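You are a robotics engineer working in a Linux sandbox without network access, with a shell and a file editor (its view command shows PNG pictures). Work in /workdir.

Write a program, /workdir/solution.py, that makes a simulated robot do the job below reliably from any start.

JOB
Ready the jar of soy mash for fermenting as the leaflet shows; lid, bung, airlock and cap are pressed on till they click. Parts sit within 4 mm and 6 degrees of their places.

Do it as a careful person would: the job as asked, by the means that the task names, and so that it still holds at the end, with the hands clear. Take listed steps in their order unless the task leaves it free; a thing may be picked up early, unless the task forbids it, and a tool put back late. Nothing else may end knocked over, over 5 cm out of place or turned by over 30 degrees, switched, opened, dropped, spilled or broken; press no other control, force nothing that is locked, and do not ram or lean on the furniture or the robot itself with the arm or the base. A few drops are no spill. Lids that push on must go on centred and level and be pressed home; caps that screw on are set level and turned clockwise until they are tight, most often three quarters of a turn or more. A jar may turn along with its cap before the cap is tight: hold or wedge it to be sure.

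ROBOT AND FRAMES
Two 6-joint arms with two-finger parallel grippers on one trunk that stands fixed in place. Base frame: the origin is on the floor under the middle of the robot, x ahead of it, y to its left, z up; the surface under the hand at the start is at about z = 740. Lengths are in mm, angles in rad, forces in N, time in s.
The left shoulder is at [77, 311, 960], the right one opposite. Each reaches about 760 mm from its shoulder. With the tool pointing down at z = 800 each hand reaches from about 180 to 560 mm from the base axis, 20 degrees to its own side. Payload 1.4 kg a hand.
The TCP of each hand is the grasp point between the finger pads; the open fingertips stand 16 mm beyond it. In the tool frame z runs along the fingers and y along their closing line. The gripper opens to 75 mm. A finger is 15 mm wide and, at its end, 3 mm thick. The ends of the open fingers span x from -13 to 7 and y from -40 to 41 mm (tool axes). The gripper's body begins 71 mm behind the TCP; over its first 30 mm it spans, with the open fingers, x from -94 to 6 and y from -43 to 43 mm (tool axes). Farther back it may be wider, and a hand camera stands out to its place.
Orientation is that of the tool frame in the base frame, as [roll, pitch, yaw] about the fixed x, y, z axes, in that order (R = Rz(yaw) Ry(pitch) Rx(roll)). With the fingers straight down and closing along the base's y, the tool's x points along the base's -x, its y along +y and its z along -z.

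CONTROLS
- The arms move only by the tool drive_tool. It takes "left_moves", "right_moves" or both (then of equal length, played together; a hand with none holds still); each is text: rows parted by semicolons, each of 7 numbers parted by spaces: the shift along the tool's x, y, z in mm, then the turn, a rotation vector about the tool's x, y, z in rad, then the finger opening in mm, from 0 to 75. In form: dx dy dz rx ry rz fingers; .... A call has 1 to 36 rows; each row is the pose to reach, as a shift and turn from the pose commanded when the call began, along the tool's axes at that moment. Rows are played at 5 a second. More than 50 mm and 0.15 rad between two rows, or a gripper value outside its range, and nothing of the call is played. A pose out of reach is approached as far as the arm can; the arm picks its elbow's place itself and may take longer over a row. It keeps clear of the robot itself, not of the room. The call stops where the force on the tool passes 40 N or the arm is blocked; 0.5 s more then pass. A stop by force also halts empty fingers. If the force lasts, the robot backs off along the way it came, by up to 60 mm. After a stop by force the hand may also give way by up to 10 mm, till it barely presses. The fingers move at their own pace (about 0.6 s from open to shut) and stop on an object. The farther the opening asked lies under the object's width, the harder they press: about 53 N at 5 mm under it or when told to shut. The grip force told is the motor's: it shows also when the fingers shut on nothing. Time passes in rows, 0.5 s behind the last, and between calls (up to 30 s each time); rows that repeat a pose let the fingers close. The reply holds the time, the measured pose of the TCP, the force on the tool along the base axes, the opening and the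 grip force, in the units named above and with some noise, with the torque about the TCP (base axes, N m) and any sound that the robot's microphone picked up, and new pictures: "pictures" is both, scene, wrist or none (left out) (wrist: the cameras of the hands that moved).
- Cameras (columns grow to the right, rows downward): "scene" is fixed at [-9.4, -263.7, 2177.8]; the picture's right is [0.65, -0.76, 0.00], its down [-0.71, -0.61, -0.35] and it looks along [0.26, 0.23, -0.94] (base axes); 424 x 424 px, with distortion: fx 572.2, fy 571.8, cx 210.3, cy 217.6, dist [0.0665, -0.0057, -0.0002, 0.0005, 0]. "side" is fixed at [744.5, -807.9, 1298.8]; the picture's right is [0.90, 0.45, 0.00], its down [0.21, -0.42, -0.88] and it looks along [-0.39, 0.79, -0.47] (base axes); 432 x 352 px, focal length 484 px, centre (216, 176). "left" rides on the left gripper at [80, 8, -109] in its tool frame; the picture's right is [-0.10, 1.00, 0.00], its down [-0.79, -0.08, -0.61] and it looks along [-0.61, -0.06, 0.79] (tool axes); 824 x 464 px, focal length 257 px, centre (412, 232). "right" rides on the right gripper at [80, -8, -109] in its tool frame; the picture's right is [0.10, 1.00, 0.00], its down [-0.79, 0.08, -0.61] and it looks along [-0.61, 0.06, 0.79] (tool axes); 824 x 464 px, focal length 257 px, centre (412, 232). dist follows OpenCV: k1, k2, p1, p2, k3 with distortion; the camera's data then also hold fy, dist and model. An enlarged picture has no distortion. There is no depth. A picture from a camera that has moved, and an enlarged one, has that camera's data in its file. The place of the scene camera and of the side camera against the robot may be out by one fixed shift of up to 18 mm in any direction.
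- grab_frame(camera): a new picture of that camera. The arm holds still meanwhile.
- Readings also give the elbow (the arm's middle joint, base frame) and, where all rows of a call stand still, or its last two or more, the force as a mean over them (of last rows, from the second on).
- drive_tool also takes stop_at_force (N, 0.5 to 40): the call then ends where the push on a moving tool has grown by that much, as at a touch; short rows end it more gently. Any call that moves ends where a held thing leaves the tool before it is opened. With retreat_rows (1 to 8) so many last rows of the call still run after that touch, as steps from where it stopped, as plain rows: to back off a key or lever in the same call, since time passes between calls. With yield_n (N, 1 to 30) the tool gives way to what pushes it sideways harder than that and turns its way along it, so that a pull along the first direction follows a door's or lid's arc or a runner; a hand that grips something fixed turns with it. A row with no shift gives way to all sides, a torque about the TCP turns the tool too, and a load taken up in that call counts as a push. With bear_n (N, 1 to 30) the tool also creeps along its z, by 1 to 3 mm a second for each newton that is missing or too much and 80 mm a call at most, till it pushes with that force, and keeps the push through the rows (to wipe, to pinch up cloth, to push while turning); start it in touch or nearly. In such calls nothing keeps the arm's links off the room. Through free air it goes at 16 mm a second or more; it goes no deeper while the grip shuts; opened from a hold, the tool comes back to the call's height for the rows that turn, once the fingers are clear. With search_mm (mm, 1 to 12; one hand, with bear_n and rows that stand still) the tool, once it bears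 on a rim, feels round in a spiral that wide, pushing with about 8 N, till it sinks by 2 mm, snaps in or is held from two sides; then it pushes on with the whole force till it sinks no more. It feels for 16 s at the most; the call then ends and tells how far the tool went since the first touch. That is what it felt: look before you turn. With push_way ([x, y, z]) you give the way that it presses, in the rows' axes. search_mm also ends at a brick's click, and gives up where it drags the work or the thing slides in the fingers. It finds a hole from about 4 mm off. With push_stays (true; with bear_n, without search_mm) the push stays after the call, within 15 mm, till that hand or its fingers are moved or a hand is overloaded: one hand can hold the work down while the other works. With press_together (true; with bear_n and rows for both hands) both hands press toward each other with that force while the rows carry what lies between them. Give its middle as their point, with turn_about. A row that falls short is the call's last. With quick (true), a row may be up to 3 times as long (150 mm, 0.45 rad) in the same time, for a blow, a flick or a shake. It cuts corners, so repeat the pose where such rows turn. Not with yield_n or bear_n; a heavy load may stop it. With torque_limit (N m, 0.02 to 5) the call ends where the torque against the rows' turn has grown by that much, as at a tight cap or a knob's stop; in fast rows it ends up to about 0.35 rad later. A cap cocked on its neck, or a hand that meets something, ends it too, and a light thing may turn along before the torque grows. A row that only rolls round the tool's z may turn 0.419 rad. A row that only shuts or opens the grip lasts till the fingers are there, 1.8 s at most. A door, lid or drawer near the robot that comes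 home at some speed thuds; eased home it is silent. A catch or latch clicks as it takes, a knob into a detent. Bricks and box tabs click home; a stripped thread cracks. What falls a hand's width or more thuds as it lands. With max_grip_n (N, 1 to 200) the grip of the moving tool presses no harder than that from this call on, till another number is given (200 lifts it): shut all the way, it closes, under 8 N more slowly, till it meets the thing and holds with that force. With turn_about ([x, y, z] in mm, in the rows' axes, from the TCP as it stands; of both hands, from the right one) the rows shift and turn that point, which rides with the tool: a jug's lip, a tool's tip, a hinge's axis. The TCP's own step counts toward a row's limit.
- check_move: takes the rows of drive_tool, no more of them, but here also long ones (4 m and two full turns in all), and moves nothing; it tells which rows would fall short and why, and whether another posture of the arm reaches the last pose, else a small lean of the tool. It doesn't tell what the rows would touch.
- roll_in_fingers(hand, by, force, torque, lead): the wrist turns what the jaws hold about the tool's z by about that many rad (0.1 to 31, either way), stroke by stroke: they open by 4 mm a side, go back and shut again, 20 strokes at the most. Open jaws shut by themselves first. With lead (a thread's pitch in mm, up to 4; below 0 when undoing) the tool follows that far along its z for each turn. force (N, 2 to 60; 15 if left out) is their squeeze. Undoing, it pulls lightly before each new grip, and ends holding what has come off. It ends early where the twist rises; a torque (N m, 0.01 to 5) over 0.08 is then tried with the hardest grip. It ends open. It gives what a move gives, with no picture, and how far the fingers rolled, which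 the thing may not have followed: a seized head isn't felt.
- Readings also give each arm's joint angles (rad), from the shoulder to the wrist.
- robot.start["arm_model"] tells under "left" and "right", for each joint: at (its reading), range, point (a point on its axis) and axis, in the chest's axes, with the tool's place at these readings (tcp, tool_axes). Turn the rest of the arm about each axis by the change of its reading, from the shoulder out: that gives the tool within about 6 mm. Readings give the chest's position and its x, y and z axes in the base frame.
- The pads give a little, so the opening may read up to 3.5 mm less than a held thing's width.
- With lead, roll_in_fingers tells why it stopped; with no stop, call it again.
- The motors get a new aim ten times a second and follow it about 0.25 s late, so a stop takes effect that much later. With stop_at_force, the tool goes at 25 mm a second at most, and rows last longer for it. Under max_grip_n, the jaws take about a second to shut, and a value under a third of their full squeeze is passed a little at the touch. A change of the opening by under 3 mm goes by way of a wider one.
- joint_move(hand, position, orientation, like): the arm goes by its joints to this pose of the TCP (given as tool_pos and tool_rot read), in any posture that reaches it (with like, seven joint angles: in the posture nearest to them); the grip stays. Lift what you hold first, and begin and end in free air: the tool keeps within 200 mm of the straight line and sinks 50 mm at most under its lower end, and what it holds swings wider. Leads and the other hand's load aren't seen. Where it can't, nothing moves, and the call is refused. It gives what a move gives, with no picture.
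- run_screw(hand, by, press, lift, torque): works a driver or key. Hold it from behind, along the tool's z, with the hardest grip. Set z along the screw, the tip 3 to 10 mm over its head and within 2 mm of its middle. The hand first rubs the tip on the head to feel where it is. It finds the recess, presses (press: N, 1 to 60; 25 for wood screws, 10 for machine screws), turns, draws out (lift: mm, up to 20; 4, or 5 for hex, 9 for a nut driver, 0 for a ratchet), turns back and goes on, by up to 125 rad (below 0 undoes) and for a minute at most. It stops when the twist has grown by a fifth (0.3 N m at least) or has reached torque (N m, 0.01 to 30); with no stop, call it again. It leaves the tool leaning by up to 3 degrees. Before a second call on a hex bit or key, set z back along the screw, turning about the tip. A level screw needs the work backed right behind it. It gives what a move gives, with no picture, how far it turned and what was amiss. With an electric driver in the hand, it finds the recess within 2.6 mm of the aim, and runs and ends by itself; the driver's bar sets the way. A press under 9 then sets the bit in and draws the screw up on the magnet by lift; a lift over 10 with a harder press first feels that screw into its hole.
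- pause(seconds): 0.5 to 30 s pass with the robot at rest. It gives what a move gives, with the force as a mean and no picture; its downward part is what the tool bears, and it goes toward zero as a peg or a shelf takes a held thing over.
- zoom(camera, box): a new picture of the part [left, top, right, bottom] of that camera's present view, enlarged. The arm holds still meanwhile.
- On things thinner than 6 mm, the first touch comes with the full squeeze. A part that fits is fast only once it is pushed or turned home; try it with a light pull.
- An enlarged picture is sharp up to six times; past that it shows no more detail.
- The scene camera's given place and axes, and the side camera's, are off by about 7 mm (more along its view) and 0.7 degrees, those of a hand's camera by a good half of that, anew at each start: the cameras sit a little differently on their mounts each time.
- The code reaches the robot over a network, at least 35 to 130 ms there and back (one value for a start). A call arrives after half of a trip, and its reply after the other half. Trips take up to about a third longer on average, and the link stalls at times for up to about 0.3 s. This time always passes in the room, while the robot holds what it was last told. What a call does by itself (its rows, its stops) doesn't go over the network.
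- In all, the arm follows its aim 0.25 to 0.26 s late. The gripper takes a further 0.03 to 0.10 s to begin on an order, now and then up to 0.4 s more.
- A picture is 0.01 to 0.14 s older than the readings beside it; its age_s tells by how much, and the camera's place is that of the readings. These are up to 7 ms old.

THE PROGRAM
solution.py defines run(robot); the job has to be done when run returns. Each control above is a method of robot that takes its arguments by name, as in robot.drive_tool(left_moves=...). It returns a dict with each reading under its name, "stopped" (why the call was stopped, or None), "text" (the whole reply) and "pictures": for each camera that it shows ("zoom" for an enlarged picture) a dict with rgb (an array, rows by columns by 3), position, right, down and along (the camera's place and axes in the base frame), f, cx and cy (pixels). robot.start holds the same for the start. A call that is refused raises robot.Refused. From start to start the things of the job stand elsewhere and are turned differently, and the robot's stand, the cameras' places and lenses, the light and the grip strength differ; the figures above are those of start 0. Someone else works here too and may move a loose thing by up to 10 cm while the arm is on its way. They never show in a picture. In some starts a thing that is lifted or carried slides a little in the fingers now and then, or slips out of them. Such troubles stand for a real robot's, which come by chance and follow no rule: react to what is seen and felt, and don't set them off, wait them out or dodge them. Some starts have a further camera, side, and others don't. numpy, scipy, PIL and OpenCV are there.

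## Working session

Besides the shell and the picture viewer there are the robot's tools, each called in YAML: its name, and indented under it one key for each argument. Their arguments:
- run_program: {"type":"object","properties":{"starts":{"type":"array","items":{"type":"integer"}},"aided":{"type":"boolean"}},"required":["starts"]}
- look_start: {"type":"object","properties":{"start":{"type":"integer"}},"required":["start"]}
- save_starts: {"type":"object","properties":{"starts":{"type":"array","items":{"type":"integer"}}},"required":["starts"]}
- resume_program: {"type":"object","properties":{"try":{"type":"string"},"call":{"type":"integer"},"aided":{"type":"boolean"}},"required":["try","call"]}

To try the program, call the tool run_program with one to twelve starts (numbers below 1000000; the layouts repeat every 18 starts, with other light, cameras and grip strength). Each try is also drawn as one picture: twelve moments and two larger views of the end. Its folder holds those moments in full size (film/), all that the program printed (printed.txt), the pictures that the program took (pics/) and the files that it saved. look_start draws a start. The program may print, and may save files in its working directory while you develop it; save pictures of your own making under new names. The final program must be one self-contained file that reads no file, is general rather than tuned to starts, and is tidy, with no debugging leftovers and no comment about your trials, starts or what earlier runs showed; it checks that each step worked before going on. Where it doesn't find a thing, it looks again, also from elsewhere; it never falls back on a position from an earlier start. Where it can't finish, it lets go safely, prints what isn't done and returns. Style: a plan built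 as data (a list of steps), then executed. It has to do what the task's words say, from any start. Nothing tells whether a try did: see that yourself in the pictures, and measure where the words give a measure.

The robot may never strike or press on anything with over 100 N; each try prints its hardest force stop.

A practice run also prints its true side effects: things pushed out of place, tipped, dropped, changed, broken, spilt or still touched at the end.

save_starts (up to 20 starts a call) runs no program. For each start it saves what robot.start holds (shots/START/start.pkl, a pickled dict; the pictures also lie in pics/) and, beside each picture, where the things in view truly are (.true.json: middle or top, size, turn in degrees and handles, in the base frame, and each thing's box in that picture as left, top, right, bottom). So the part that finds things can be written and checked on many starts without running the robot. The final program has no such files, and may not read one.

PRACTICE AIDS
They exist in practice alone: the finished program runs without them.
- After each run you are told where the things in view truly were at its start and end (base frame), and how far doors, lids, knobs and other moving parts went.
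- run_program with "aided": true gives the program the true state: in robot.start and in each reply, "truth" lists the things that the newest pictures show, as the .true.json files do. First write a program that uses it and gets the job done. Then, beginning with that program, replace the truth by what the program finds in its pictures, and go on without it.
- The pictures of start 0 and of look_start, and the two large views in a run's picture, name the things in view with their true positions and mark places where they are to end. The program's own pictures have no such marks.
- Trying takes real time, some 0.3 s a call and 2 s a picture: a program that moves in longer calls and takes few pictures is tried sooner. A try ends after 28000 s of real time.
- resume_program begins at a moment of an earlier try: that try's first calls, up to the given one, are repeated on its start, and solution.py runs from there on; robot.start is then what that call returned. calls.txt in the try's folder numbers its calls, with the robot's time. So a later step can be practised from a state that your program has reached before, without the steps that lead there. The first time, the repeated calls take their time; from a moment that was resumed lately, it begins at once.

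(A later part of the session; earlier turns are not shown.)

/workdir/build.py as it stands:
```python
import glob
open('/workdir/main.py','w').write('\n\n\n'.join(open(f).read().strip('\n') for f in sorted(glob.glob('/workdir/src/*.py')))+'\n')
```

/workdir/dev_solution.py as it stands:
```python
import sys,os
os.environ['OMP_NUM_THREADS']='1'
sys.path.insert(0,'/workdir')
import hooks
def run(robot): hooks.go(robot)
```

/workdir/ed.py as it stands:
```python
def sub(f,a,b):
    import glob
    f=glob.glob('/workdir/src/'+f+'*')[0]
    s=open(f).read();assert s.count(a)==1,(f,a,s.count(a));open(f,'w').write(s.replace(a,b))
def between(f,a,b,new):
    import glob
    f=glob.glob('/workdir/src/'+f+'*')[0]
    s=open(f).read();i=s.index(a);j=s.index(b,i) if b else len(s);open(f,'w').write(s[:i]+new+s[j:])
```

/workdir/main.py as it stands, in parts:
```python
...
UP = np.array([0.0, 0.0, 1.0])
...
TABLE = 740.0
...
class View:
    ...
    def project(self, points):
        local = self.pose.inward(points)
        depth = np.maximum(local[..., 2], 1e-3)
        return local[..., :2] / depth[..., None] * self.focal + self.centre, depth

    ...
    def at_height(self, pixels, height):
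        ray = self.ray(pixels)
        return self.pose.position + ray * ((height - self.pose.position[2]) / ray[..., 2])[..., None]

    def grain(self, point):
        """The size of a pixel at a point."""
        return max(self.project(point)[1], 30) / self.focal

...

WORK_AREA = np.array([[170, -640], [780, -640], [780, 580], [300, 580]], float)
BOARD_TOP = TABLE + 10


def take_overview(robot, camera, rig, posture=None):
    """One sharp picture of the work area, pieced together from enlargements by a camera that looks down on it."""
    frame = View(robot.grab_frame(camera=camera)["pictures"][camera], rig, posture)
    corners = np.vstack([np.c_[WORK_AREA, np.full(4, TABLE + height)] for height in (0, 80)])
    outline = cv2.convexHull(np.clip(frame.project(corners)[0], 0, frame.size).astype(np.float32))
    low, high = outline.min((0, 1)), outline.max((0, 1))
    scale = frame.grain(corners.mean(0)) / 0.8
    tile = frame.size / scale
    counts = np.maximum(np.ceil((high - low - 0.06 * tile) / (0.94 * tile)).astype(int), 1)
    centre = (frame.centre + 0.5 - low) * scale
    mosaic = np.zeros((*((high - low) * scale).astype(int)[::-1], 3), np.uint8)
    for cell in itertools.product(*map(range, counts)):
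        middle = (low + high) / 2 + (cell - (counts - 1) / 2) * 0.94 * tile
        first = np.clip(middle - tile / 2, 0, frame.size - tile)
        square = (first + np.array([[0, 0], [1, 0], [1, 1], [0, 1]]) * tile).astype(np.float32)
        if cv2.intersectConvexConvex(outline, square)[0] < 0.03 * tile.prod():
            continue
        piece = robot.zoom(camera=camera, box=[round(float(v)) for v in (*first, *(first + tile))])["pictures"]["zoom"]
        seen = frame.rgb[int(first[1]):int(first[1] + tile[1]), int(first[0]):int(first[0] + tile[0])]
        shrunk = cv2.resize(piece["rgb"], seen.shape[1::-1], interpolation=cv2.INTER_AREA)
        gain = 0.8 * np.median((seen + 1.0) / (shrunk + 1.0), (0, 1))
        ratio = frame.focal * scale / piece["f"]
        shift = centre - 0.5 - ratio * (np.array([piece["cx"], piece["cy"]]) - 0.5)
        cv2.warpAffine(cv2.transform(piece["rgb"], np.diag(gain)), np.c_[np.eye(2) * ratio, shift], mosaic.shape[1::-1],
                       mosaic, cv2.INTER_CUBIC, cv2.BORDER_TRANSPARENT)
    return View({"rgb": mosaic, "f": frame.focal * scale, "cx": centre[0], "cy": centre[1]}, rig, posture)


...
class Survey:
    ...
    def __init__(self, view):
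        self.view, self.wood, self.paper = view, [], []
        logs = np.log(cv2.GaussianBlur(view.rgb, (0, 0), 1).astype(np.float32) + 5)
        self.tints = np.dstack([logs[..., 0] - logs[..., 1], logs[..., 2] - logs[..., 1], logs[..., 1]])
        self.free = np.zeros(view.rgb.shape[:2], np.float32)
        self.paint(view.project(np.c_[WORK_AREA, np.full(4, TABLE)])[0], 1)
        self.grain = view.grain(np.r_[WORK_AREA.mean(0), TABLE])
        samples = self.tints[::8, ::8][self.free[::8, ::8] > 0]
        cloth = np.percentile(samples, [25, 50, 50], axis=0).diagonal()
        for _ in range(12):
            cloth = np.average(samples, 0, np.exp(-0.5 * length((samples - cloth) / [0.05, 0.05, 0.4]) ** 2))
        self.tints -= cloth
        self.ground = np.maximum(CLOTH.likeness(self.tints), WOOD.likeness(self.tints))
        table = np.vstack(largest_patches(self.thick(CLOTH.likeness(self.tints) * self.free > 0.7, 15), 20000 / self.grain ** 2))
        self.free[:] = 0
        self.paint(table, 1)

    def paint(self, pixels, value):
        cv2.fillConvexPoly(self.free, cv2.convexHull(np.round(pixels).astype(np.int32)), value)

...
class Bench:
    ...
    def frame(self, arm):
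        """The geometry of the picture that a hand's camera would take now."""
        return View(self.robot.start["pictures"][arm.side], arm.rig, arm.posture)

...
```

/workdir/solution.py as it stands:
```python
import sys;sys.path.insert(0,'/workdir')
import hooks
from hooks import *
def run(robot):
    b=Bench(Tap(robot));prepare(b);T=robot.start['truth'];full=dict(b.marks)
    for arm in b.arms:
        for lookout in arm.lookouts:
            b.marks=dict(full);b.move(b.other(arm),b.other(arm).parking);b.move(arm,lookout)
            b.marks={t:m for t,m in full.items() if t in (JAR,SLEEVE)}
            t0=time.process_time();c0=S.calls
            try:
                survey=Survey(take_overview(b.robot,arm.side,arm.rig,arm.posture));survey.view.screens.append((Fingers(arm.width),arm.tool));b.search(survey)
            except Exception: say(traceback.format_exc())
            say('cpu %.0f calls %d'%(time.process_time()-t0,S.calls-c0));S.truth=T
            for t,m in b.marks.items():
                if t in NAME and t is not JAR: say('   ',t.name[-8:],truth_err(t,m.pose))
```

View /tmp/a.png

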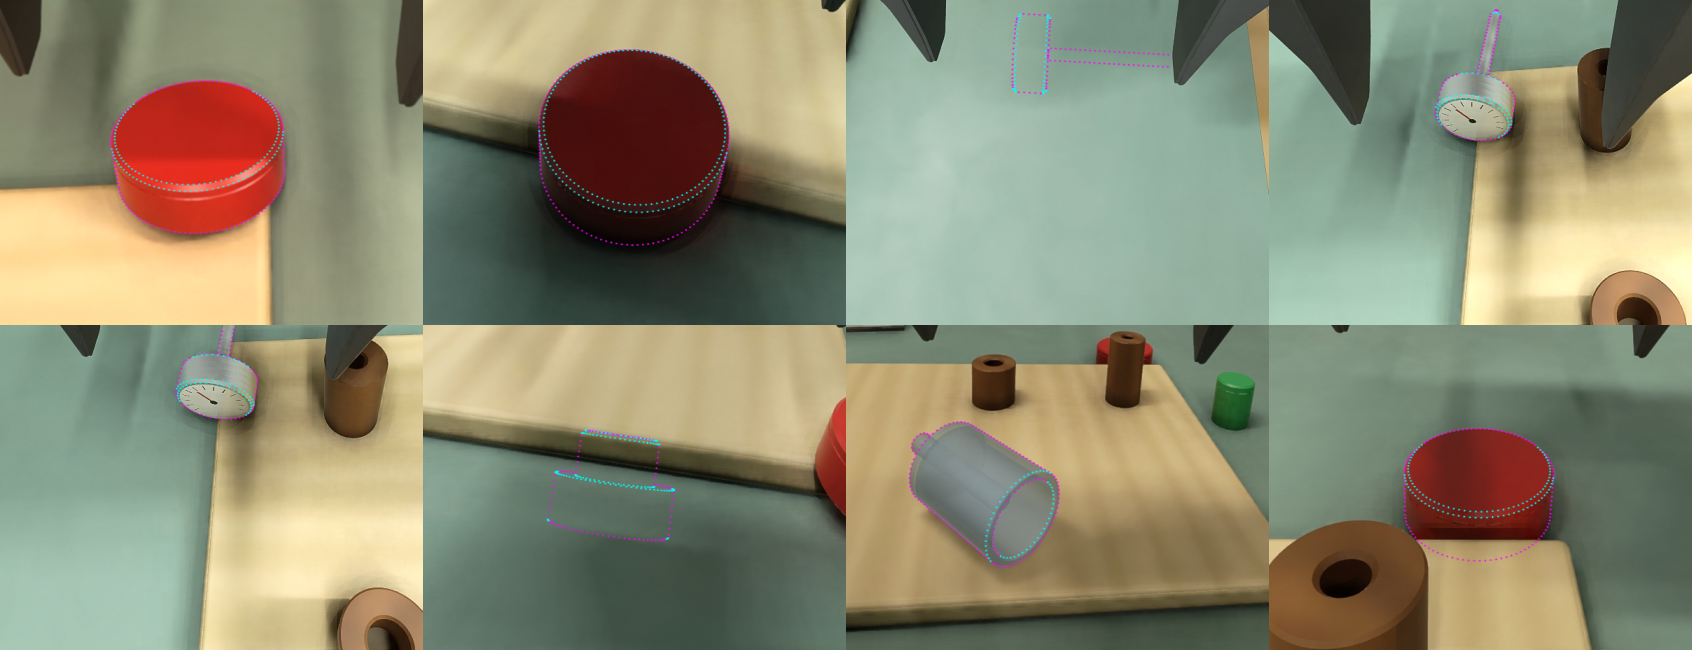

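```bash
cd /workdir; grep -v "look L" runs/044_start190/trace.txt | sed -n '1,13p' | cut -c1-170;  grep -v "look L" runs/044_start183/trace.txt | cut -c1-150 | grep -v "^ "; python3 -c "
import cv2,numpy as np,os
ims=[cv2.imread(r+f) for r in ('runs/044_start190/','runs/044_start183/') for f in sorted(os.listdir(r)) if f.startswith('S') and f.endswith('jpg') and f!='S001.jpg']
ims=[cv2.resize(i[::-1,::-1],(900,380)) for i in ims]+[np.zeros((380,900,3),np.uint8)]*3
cv2.imwrite('/tmp/a.png',np.vstack([np.hstack([ims[i],ims[i+5]]) for i in range(5)]))"
```

```text
[19 5] jar_in_place False
[19 5] survey S001 missing []
[35 84]     lid vsTruth [ 9.3 -4.6  0.5] tilt 0.0/0.0
[35 84]     jar vsTruth [11.2 -5.2 -1.1] tilt 0.0/0.0
[35 84]     ng plate vsTruth [16.  -7.1 -0.1] tilt 8.8/8.0
[35 84]     ing ring vsTruth [13.4 -6.   0.5] tilt 0.1/0.0
[35 84]     t weight vsTruth [14.1 -5.3  0.4] tilt 0.0/0.0
[35 84]     d weight vsTruth [15.4 -5.3 -0. ] tilt 0.1/0.0
[35 84]     cap vsTruth [ 7.7 -3.9 -4.4] tilt 5.7/25.0
[35 84]     float vsTruth [ 8.1 -4.2 -1. ] tilt 1.9/0.0
[35 84]     bung vsTruth [ 9.4 -3.6  0.2] tilt 0.1/0.0
[35 84]     airlock vsTruth [ 7.6 -3.9 -0.7] tilt 0.2/0.0
[35 84]     rmometer vsTruth [10.1 -2.1 -0.1] tilt 180.0/180.0
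[17 5] jar_in_place False
[17 5] survey S001 missing []
[33 85]     lid vsTruth [ 4.2  4.8 -0.1] tilt 0.1/0.0
[33 85]     jar vsTruth [ 2.8  4.4 -1.1] tilt 0.1/0.0
[33 85]     ng plate vsTruth [0.5 5.5 2.3] tilt 1.7/0.0
[33 85]     ing ring vsTruth [1.5 4.5 0.5] tilt 0.0/0.0
[33 85]     t weight vsTruth [0.4 3.7 0.4] tilt 0.1/0.0
[33 85]     d weight vsTruth [-0.1  3.7  0.2] tilt 0.1/0.0
[33 85]     cap vsTruth [ 5.9  3.1 -0. ] tilt 0.0/0.0
[33 85]     float vsTruth [3.5 3.8 0.5] tilt 0.2/0.0
[33 85]     bung vsTruth [ 5.   3.6 -0.3] tilt 0.0/0.0
[33 85]     airlock vsTruth [4.4 3.1 0.2] tilt 0.1/0.0
[33 85]     rmometer vsTruth [ 11.4  58.7 -14.5] tilt 89.0/90.0
[39 89] survey S008 missing ['lid', 'pressing plate', 'sealing ring', 'cap', 'bung', 'high post', 'low post', 'airlock', 'thermometer']
[39 89] cpu 23 calls 5
[39 89]     t weight vsTruth [-1.6  4.9 -0. ] tilt 0.1/0.0
[39 89]     d weight vsTruth [-2.1  4.8 -0. ] tilt 0.1/0.0
[39 89]     float vsTruth [ 0.6  6.8 -0. ] tilt 0.0/0.0
[43 117] survey S009 missing ['lid', 'cap', 'bung', 'high post', 'low post', 'airlock', 'thermometer']
[43 117] cpu 22 calls 3
[43 117]     ng plate vsTruth [-17.5   2.2   4. ] tilt 1.1/0.0
[43 117]     ing ring vsTruth [-7.2  5.5  0.5] tilt 0.3/0.0
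[43 117]     t weight vsTruth [-2.9  3.7 -0. ] tilt 0.0/0.0
[43 117]     d weight vsTruth [-3.8  3.2 -0. ] tilt 0.0/0.0
[43 117]     float vsTruth [ 1.2  4.7 -0. ] tilt 0.0/0.0
[49 143] survey S010 missing ['lid', 'pressing plate', 'sealing ring', 'first weight', 'second weight', 'cap', 'float', 'bung', 'high post', 'low post
[49 143] cpu 8 calls 5
[56 160] survey S011 missing ['pressing plate', 'sealing ring', 'second weight']
[56 160] cpu 22 calls 5
[56 160]     lid vsTruth [0.7 0.  0.1] tilt 0.2/0.0
[56 160]     t weight vsTruth [ 236.4 -275.8  -10. ] tilt 0.1/0.0
[56 160]     cap vsTruth [ 4.3  1.5 -0. ] tilt 0.0/0.0
[56 160]     float vsTruth [ 1.1  1.  -0. ] tilt 0.0/0.0
[56 160]     bung vsTruth [ 2.9  1.9 -0. ] tilt 0.0/0.0
[56 160]     airlock vsTruth [ 2.3  2.6 -0. ] tilt 0.2/0.0
[56 160]     rmometer vsTruth [ 22.5   8.3 -13.8] tilt 85.0/90.0
[60 187] survey S012 missing ['pressing plate', 'sealing ring', 'first weight', 'second weight', 'high post']
[60 187] cpu 21 calls 3
[60 187]     lid vsTruth [ 1.8  4.5 -0.9] tilt 0.4/0.0
[60 187]     cap vsTruth [ 4.7  3.1 -0. ] tilt 0.0/0.0
[60 187]     float vsTruth [ 2.3  3.7 -0. ] tilt 0.0/0.0
[60 187]     bung vsTruth [ 3.1  3.7 -0. ] tilt 0.0/0.0
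[60 187]     airlock vsTruth [ 4.7  3.6 -0. ] tilt 0.3/0.0
[60 187]     rmometer vsTruth [21.4  2.  -9.8] tilt 90.8/90.0
[66 212] Traceback (most recent call last):
ValueError: need at least one array to concatenate

[66 212] cpu 2 calls 5
```

View /tmp/a.png

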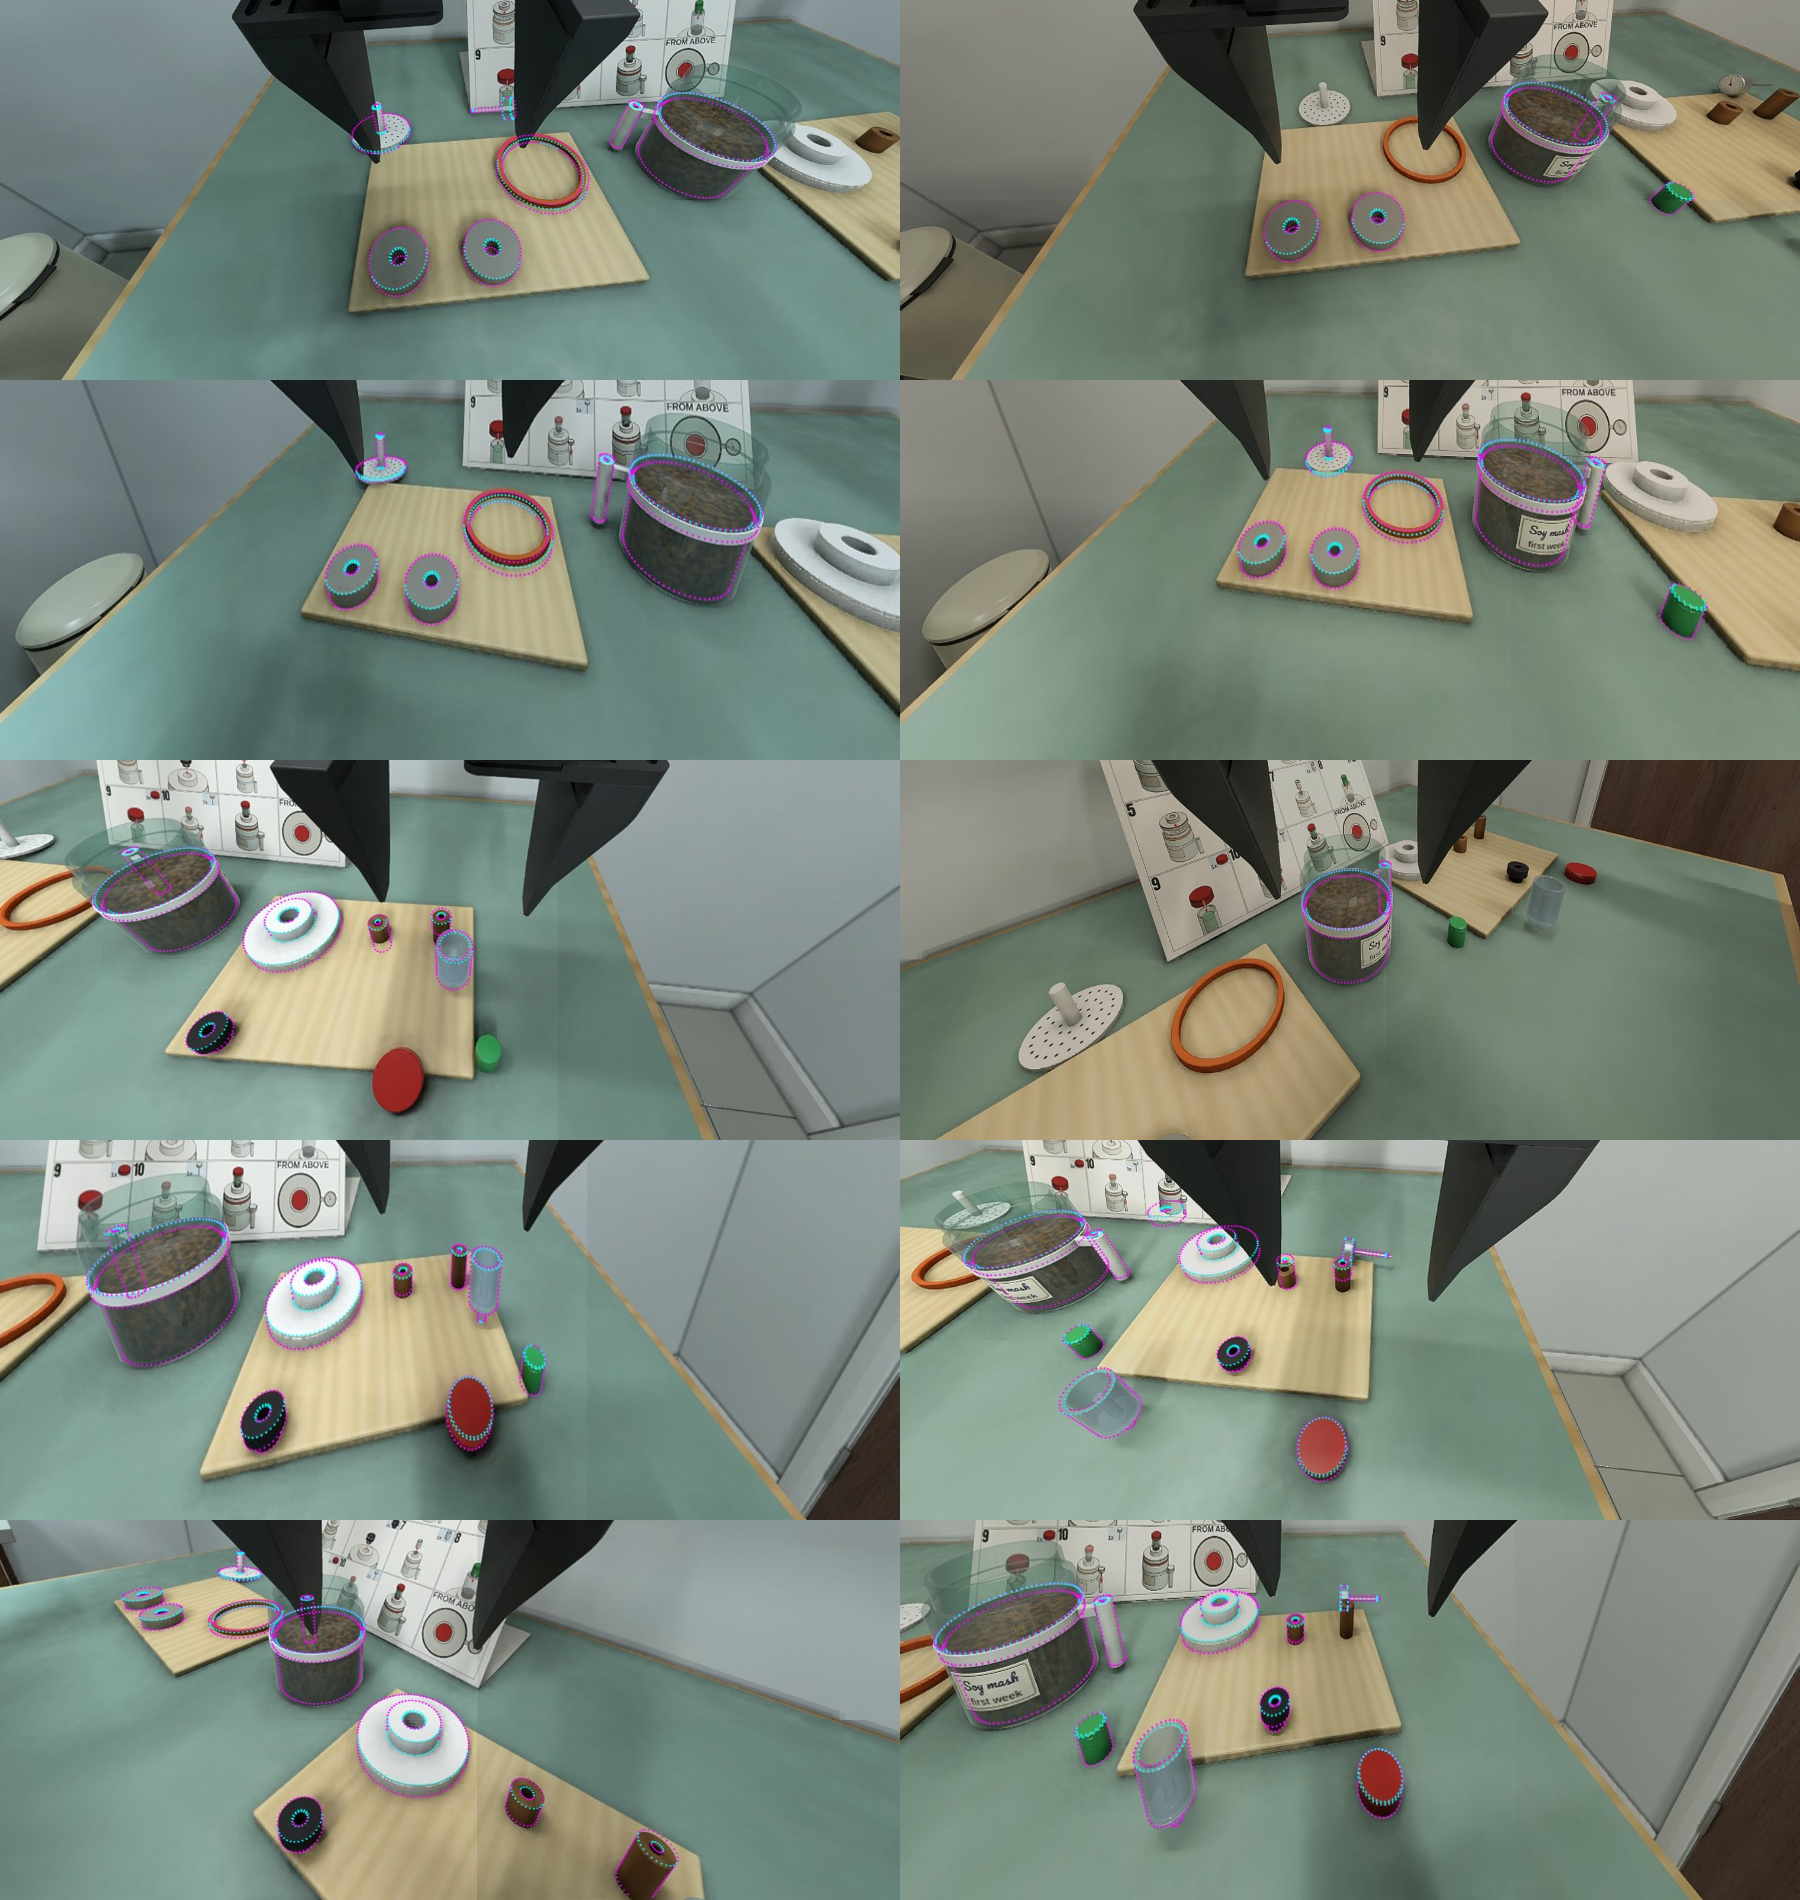

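```bash
cd /workdir; cat > /tmp/e.py <<'EOF'
from ed import *
sub('40','''WORK_AREA = np.array([[170, -640], [780, -640], [780, 580], [300, 580]], float)
BOARD_TOP = TABLE + 10

''','''WORK_AREA = np.linspace(np.linspace([170, -640, TABLE], [300, 580, TABLE], 25),
                        np.linspace([780, -640, TABLE], [780, 580, TABLE], 25), 13).reshape(-1, 3)
BOARD_TOP = TABLE + 10


def work_area_in(view, heights):
    """The outline in a picture of the work area, at some heights over the table."""
    pixels, depth = view.project(np.vstack([WORK_AREA + height * UP for height in heights]))
    return cv2.convexHull(pixels[depth > 50].clip(0, view.size).astype(np.float32))[:, 0]

''')
between('40','''    corners = np.vstack([np.c_[WORK_AREA''','''    tile = frame.size / scale''','''    outline = work_area_in(frame, (0, 80))
    low, high = outline.min(0), outline.max(0)
    scale = max(frame.grain(frame.at_height((low + high) / 2, TABLE + 40)) / 0.8, 1)
''')
sub('40','''        self.paint(view.project(np.c_[WORK_AREA, np.full(4, TABLE)])[0], 1)
        self.grain = view.grain(np.r_[WORK_AREA.mean(0), TABLE])
''','''        self.paint(work_area_in(view, [0]), 1)
        self.grain = view.grain(view.at_height(view.size / 2, TABLE))
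''')
EOF
python3 /tmp/e.py; python3 build.py; grep -n WORK_AREA *.py | grep -v "^main.py" | head; cp dev_solution.py solution.py; sed -i 's/hooks.go(robot)/hooks.go(robot,limit=3300)/' solution.py
```

```text
(no output)
```

run_program:
  starts: [181,183,186,190,182,192]
  aided: true

```text
start 181: the program ran to its end; ended at 1622 s after 638 calls; force stops 0; side effects: none; picture: runs/045_start181/film.png
truly, at the start (base frame, mm): mash jar middle [538.0, -53.0, 800.0], turned -87.0 degrees; pressing plate middle [646.0, 280.0, 771.0], turned -76.0 degrees; stoneware weight middle [473.0, 285.0, 758.0], turned -90.0 degrees; stoneware weight middle [473.0, 195.0, 758.0], turned -90.0 degrees; sealing ring middle [568.0, 115.0, 754.0], turned -90.0 degrees; airlock float middle [563.0, -472.0, 754.0], turned -78.0 degrees; dial thermometer middle [294.0, -205.0, 774.0], turned -134.0 degrees; jar lid middle [567.0, -228.0, 765.0], turned -89.0 degrees; bored bung middle [452.0, -266.0, 761.0], turned 169.0 degrees; airlock middle [442.0, -358.0, 783.0], turned -1.0 degrees; airlock cap middle [649.0, -425.0, 747.0], turned -134.0 degrees; airlock board middle [530.0, -308.0, 765.0], turned -89.0 degrees; weight board middle [533.0, 190.0, 745.0], turned -90.0 degrees
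truly, at the end (base frame, mm): mash jar middle [538.0, -53.0, 800.0], turned -87.0 degrees; pressing plate middle [539.0, -36.0, 829.0], turned -112.0 degrees; stoneware weight middle [538.0, -35.0, 819.0], turned -107.0 degrees; stoneware weight middle [539.0, -37.0, 835.0], turned -97.0 degrees; sealing ring middle [538.0, -37.0, 844.0], turned -34.0 degrees; airlock float middle [537.0, -37.0, 915.0], turned -7.0 degrees; dial thermometer middle [541.0, -116.0, 794.0], turned -96.0 degrees; jar lid middle [538.0, -36.0, 864.0], turned -63.0 degrees; bored bung middle [538.0, -36.0, 880.0], turned -161.0 degrees; airlock middle [538.0, -36.0, 904.0], turned 9.0 degrees; airlock cap middle [538.0, -36.0, 934.0], turned -88.0 degrees; airlock board middle [530.0, -308.0, 765.0], turned -89.0 degrees; weight board middle [533.0, 190.0, 745.0], turned -90.0 degrees
Setback: the left arm did not get there (stopped in row 1 (left hand): the held thing left the tool; the commanded pose is now the measured one).
Setback: the sealing ring cannot be taken as it lies.
Setback: the sealing ring cannot be taken as it lies.
Setback: the airlock does not go in.
Not done: press home a part that was heard to pop loose again.

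start 183: the program ran to its end; ended at 1180 s after 478 calls; force stops 0; side effects: none; picture: runs/045_start183/film.png
truly, at the start (base frame, mm): mash jar middle [554.0, 52.0, 800.0], turned -83.0 degrees; pressing plate middle [676.0, 345.0, 763.0], turned 27.0 degrees; stoneware weight middle [473.0, 385.0, 758.0], turned -90.0 degrees; stoneware weight middle [473.0, 295.0, 758.0], turned -90.0 degrees; sealing ring middle [568.0, 215.0, 754.0], turned -90.0 degrees; airlock float middle [464.0, -41.0, 754.0], turned 8.0 degrees; dial thermometer middle [623.0, -342.0, 766.0], turned 174.0 degrees; jar lid middle [614.0, -125.0, 765.0], turned 91.0 degrees; bored bung middle [460.0, -213.0, 761.0], turned -100.0 degrees; airlock middle [399.0, -134.0, 773.0], turned 116.0 degrees; airlock cap middle [396.0, -312.0, 747.0], turned 179.0 degrees; weight board middle [533.0, 290.0, 745.0], turned -90.0 degrees
truly, at the end (base frame, mm): mash jar middle [554.0, 52.0, 800.0], turned -83.0 degrees; pressing plate middle [552.0, 68.0, 829.0], turned -4.0 degrees; stoneware weight middle [552.0, 68.0, 835.0], turned -131.0 degrees; stoneware weight middle [552.0, 67.0, 819.0], turned -122.0 degrees; sealing ring middle [553.0, 68.0, 844.0], turned -94.0 degrees; airlock float middle [553.0, 67.0, 915.0], turned 36.0 degrees; dial thermometer middle [561.0, -11.0, 794.0], turned 174.0 degrees; jar lid middle [552.0, 68.0, 864.0], turned 110.0 degrees; bored bung middle [552.0, 68.0, 880.0], turned -73.0 degrees; airlock middle [552.0, 68.0, 904.0], turned 123.0 degrees; airlock cap middle [552.0, 68.0, 935.0], turned -144.0 degrees; weight board middle [533.0, 290.0, 745.0], turned -90.0 degrees; airlock board middle [533.0, -210.0,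 765.0], turned -90.0 degrees
The jar is ready.

start 186: the program ran to its end; ended at 1415 s after 534 calls; force stops 0; side effects: none; picture: runs/045_start186/film.png
truly, at the start (base frame, mm): mash jar middle [515.0, -14.0, 800.0], turned -69.0 degrees; pressing plate middle [595.0, 288.0, 771.0], turned -5.0 degrees; stoneware weight middle [423.0, 335.0, 758.0], turned -90.0 degrees; stoneware weight middle [423.0, 245.0, 758.0], turned -90.0 degrees; sealing ring middle [518.0, 165.0, 754.0], turned -90.0 degrees; airlock float middle [329.0, -188.0, 754.0], turned -127.0 degrees; dial thermometer middle [578.0, -482.0, 756.0], turned 106.0 degrees; jar lid middle [555.0, -194.0, 765.0], turned 171.0 degrees; bored bung middle [366.0, -306.0, 754.0], turned 93.0 degrees; airlock middle [451.0, -297.0, 783.0], turned 133.0 degrees; airlock cap middle [404.0, -405.0, 754.0], turned -108.0 degrees; weight board middle [483.0, 240.0, 745.0], turned -90.0 degrees; airlock board middle [483.0, -260.0, 765.0], turned -90.0 degrees
truly, at the end (base frame, mm): mash jar middle [515.0, -14.0, 800.0], turned -69.0 degrees; pressing plate middle [507.0, 3.0, 829.0], turned -37.0 degrees; stoneware weight middle [506.0, 4.0, 835.0], turned -123.0 degrees; stoneware weight middle [506.0, 4.0, 819.0], turned -102.0 degrees; sealing ring middle [509.0, 2.0, 844.0], turned -108.0 degrees; airlock float middle [510.0, 2.0, 915.0], turned -85.0 degrees; dial thermometer middle [538.0, -72.0, 794.0], turned -174.0 degrees; jar lid middle [509.0, 1.0, 864.0], turned -171.0 degrees; bored bung middle [509.0, 1.0, 880.0], turned 23.0 degrees; airlock middle [509.0, 1.0, 904.0], turned 164.0 degrees; airlock cap middle [509.0, 1.0, 935.0], turned 1.0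 degrees; weight board middle [483.0, 240.0, 745.0], turned -90.0 degrees; airlock board middle [483.0, -260.0, 765.0], turned -90.0 degrees
The jar is ready.

start 190: the program ran to its end; ended at 1653 s after 729 calls; force stops 0; side effects: none; picture: runs/045_start190/film.png
truly, at the start (base frame, mm): mash jar middle [519.0, 40.0, 800.0], turned 64.0 degrees; pressing plate middle [611.0, 422.0, 769.0], turned 101.0 degrees; stoneware weight middle [423.0, 385.0, 758.0], turned -90.0 degrees; stoneware weight middle [423.0, 295.0, 758.0], turned -90.0 degrees; sealing ring middle [518.0, 215.0, 754.0], turned -90.0 degrees; airlock float middle [397.0, -361.0, 754.0], turned 150.0 degrees; dial thermometer middle [231.0, -136.0, 774.0], turned -81.0 degrees; jar lid middle [503.0, -126.0, 765.0], turned -87.0 degrees; bored bung middle [383.0, -116.0, 761.0], turned -173.0 degrees; airlock middle [461.0, -325.0, 783.0], turned -82.0 degrees; airlock cap middle [372.0, -287.0, 755.0], turned -20.0 degrees; weight board middle [483.0, 290.0, 745.0], turned -90.0 degrees; airlock board middle [469.0, -207.0, 765.0], turned -87.0 degrees
truly, at the end (base frame, mm): mash jar middle [519.0, 40.0, 800.0], turned 63.0 degrees; pressing plate middle [508.0, 28.0, 829.0], turned 61.0 degrees; stoneware weight middle [507.0, 29.0, 835.0], turned -114.0 degrees; stoneware weight middle [507.0, 29.0, 819.0], turned -106.0 degrees; sealing ring middle [511.0, 26.0, 844.0], turned -105.0 degrees; airlock float middle [514.0, 24.0, 915.0], turned -162.0 degrees; dial thermometer middle [547.0, 97.0, 794.0], turned -79.0 degrees; jar lid middle [512.0, 26.0, 864.0], turned -76.0 degrees; bored bung middle [512.0, 26.0, 880.0], turned -156.0 degrees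; airlock middle [512.0, 26.0, 904.0], turned -46.0 degrees; airlock cap middle [513.0, 25.0, 934.0], turned -22.0 degrees; weight board middle [483.0, 290.0, 745.0], turned -90.0 degrees; airlock board middle [469.0, -207.0, 765.0], turned -87.0 degrees
Setback: the left arm did not get there (stopped in row 9 (left hand): the held thing left the tool; the commanded pose is now the measured one).
Setback: the first weight is not where it was.
Not done: press home a part that was heard to pop loose again.

start 182: the program ran to its end; ended at 1039 s after 416 calls; force stops 0; side effects: none; picture: runs/045_start182/film.png
truly, at the start (base frame, mm): mash jar middle [514.0, 45.0, 800.0], turned -82.0 degrees; pressing plate middle [528.0, 380.0, 773.0], turned -90.0 degrees; stoneware weight middle [423.0, 385.0, 758.0], turned -90.0 degrees; stoneware weight middle [423.0, 295.0, 758.0], turned -90.0 degrees; sealing ring middle [518.0, 215.0, 754.0], turned -90.0 degrees; airlock float middle [583.0, -372.0, 754.0], turned -101.0 degrees; dial thermometer middle [238.0, -96.0, 750.0], turned -108.0 degrees; jar lid middle [529.0, -148.0, 765.0], turned -19.0 degrees; bored bung middle [394.0, -254.0, 761.0], turned 5.0 degrees; airlock middle [574.0, -250.0, 783.0], turned 23.0 degrees; airlock cap middle [329.0, -120.0, 747.0], turned 49.0 degrees; weight board middle [483.0, 290.0, 745.0], turned -90.0 degrees; airlock board middle [483.0, -210.0, 765.0], turned -90.0 degrees
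truly, at the end (base frame, mm): mash jar middle [514.0, 45.0, 800.0], turned -82.0 degrees; pressing plate middle [510.0, 61.0, 829.0], turned -85.0 degrees; stoneware weight middle [510.0, 62.0, 835.0], turned -124.0 degrees; stoneware weight middle [511.0, 61.0, 819.0], turned -112.0 degrees; sealing ring middle [512.0, 61.0, 844.0], turned -106.0 degrees; airlock float middle [512.0, 61.0, 915.0], turned -42.0 degrees; dial thermometer middle [523.0, -17.0, 794.0], turned 11.0 degrees; jar lid middle [512.0, 61.0, 864.0], turned -8.0 degrees; bored bung middle [512.0, 61.0, 880.0], turned 30.0 degrees; airlock middle [512.0, 61.0, 904.0], turned 56.0 degrees; airlock cap middle [512.0, 61.0, 935.0], turned 49.0 degrees; weight board middle [483.0, 290.0, 745.0], turned -90.0 degrees; airlock board middle [483.0, -210.0, 765.0], turned -90.0 degrees
The jar is ready.

start 192: the program ran to its end; ended at 1105 s after 462 calls; force stops 0; side effects: none; picture: runs/045_start192/film.png
truly, at the start (base frame, mm): mash jar middle [500.0, 7.0, 800.0], turned -96.0 degrees; pressing plate middle [628.0, 291.0, 763.0], turned 48.0 degrees; stoneware weight middle [423.0, 335.0, 758.0], turned -90.0 degrees; stoneware weight middle [423.0, 245.0, 758.0], turned -90.0 degrees; sealing ring middle [518.0, 165.0, 754.0], turned -90.0 degrees; airlock float middle [363.0, -390.0, 754.0], turned 2.0 degrees; dial thermometer middle [296.0, -154.0, 750.0], turned 150.0 degrees; jar lid middle [646.0, -367.0, 760.0], turned 102.0 degrees; bored bung middle [443.0, -441.0, 751.0], turned -165.0 degrees; airlock middle [594.0, -262.0, 783.0], turned -87.0 degrees; airlock cap middle [388.0, -252.0, 752.0], turned 27.0 degrees; weight board middle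 [483.0, 240.0, 745.0], turned -90.0 degrees; airlock board middle [504.0, -253.0, 765.0], turned -86.0 degrees
truly, at the end (base frame, mm): mash jar middle [500.0, 7.0, 800.0], turned -96.0 degrees; pressing plate middle [502.0, 23.0, 829.0], turned 17.0 degrees; stoneware weight middle [502.0, 23.0, 819.0], turned -135.0 degrees; stoneware weight middle [503.0, 23.0, 835.0], turned -112.0 degrees; sealing ring middle [502.0, 23.0, 844.0], turned -103.0 degrees; airlock float middle [500.0, 21.0, 915.0], turned 48.0 degrees; dial thermometer middle [494.0, -56.0, 794.0], turned 85.0 degrees; jar lid middle [502.0, 24.0, 864.0], turned 144.0 degrees; bored bung middle [502.0, 23.0, 880.0], turned -112.0 degrees; airlock middle [502.0, 23.0, 904.0], turned -57.0 degrees; airlock cap middle [502.0, 24.0, 934.0], turned 55.0 degrees; weight board middle [483.0, 240.0, 745.0], turned -90.0 degrees; airlock board middle [504.0, -253.0, 765.0], turned -86.0 degrees
Not done: press home a part that was heard to pop loose again.
```

```bash
cd /workdir; for s in 181 183 186 190 182 192; do echo == $s; grep -E "CALL|=== STEP [5-9]|END" runs/045_start$s/trace.txt | cut -c1-200; done
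```

```text
== 181
[138 345] CALL drive_tool stopped in row 1 (left hand): the held thing left the tool; the commanded pose is now the measured one ['stopped in row 1 (left hand): the held thing left the tool; the comma
[264 716] CALL drive_tool None ['heard: snap']
[266 720] === STEP 5 bung real 1290 cpu 325
[310 822] CALL drive_tool None ['heard: snap']
[312 824] === STEP 6 airlock real 1475 cpu 362
[420 1038] === STEP 6 airlock real 1976 cpu 460
[468 1146] CALL drive_tool None ['heard: snap']
[470 1149] === STEP 7 float real 2175 cpu 494
[519 1260] === STEP 8 cap real 2380 cpu 556
[569 1396] CALL drive_tool None ['heard: pop, snap']
[571 1399] === STEP 9 thermometer real 2587 cpu 601
[638 1622] END real 2959 cpu 733
== 183
[195 470] CALL drive_tool None ['heard: snap']
[197 473] === STEP 5 bung real 907 cpu 188
[248 586] CALL drive_tool None ['heard: snap']
[250 589] === STEP 6 airlock real 1125 cpu 232
[295 693] CALL drive_tool None ['heard: snap']
[297 696] === STEP 7 float real 1311 cpu 268
[338 794] === STEP 8 cap real 1501 cpu 309
[391 938] CALL drive_tool None ['heard: snap']
[393 941] === STEP 9 thermometer real 1777 cpu 363
[478 1180] END real 2222 cpu 495
== 186
[224 510] CALL drive_tool None ['heard: snap']
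[226 514] === STEP 5 bung real 971 cpu 191
[302 726] CALL drive_tool None ['heard: snap']
[304 729] === STEP 6 airlock real 1364 cpu 309
[369 858] CALL drive_tool None ['heard: snap']
[371 862] === STEP 7 float real 1590 cpu 352
[415 1004] === STEP 8 cap real 1930 cpu 476
[463 1156] CALL drive_tool None ['heard: snap']
[465 1159] === STEP 9 thermometer real 2204 cpu 563
[534 1415] END real 2634 cpu 723
== 190
[81 192] CALL drive_tool stopped in row 9 (left hand): the held thing left the tool; the commanded pose is now the measured one ['stopped in row 9 (left hand): the held thing left the tool; the comman
[265 620] CALL drive_tool None ['heard: snap']
[267 622] === STEP 5 bung real 1142 cpu 258
[349 768] CALL drive_tool None ['heard: snap']
[351 771] === STEP 6 airlock real 1421 cpu 299
[415 892] CALL drive_tool None ['heard: snap']
[423 903] === STEP 7 float real 1638 cpu 335
[450 971] CALL drive_tool None ['heard: pop']
[490 1023] === STEP 8 cap real 1889 cpu 374
[657 1418] CALL drive_tool None ['heard: snap']
[659 1421] === STEP 9 thermometer real 2630 cpu 528
[729 1653] END real 3003 cpu 653
== 182
[219 542] CALL drive_tool None ['heard: snap']
[221 545] === STEP 5 bung real 1013 cpu 223
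[257 638] CALL drive_tool None ['heard: snap']
[259 641] === STEP 6 airlock real 1179 cpu 260
[301 739] CALL drive_tool None ['heard: snap']
[303 743] === STEP 7 float real 1357 cpu 293
[336 820] === STEP 8 cap real 1507 cpu 328
[375 926] CALL drive_tool None ['heard: snap']
[378 930] === STEP 9 thermometer real 1694 cpu 366
[416 1039] END real 1882 cpu 397
== 192
[202 507] CALL drive_tool None ['heard: snap']
[204 510] === STEP 5 bung real 960 cpu 189
[256 630] CALL drive_tool None ['heard: snap']
[258 633] === STEP 6 airlock real 1190 cpu 236
[312 744] CALL drive_tool None ['heard: snap']
[314 747] === STEP 7 float real 1418 cpu 276
[366 854] === STEP 8 cap real 1623 cpu 318
[393 941] CALL drive_tool None ['heard: pop']
[416 986] CALL drive_tool None ['heard: snap']
[418 989] === STEP 9 thermometer real 1896 cpu 361
[462 1105] END real 2096 cpu 396
```

```bash
cd /workdir; cat tr.sh; ./tr.sh 045_start181 555 571 190; echo; ./tr.sh 045_start190 408 456 190; echo; ./tr.sh 045_start192 378 418 190
```

```text
#!/bin/bash
# tr.sh run from to [width]
sed -n "/=== STEP $2 /,/=== STEP $3 \|Traceback/p" /workdir/runs/$1/trace.txt | grep -v "vsTruth" | cut -c1-${4:-130}
```

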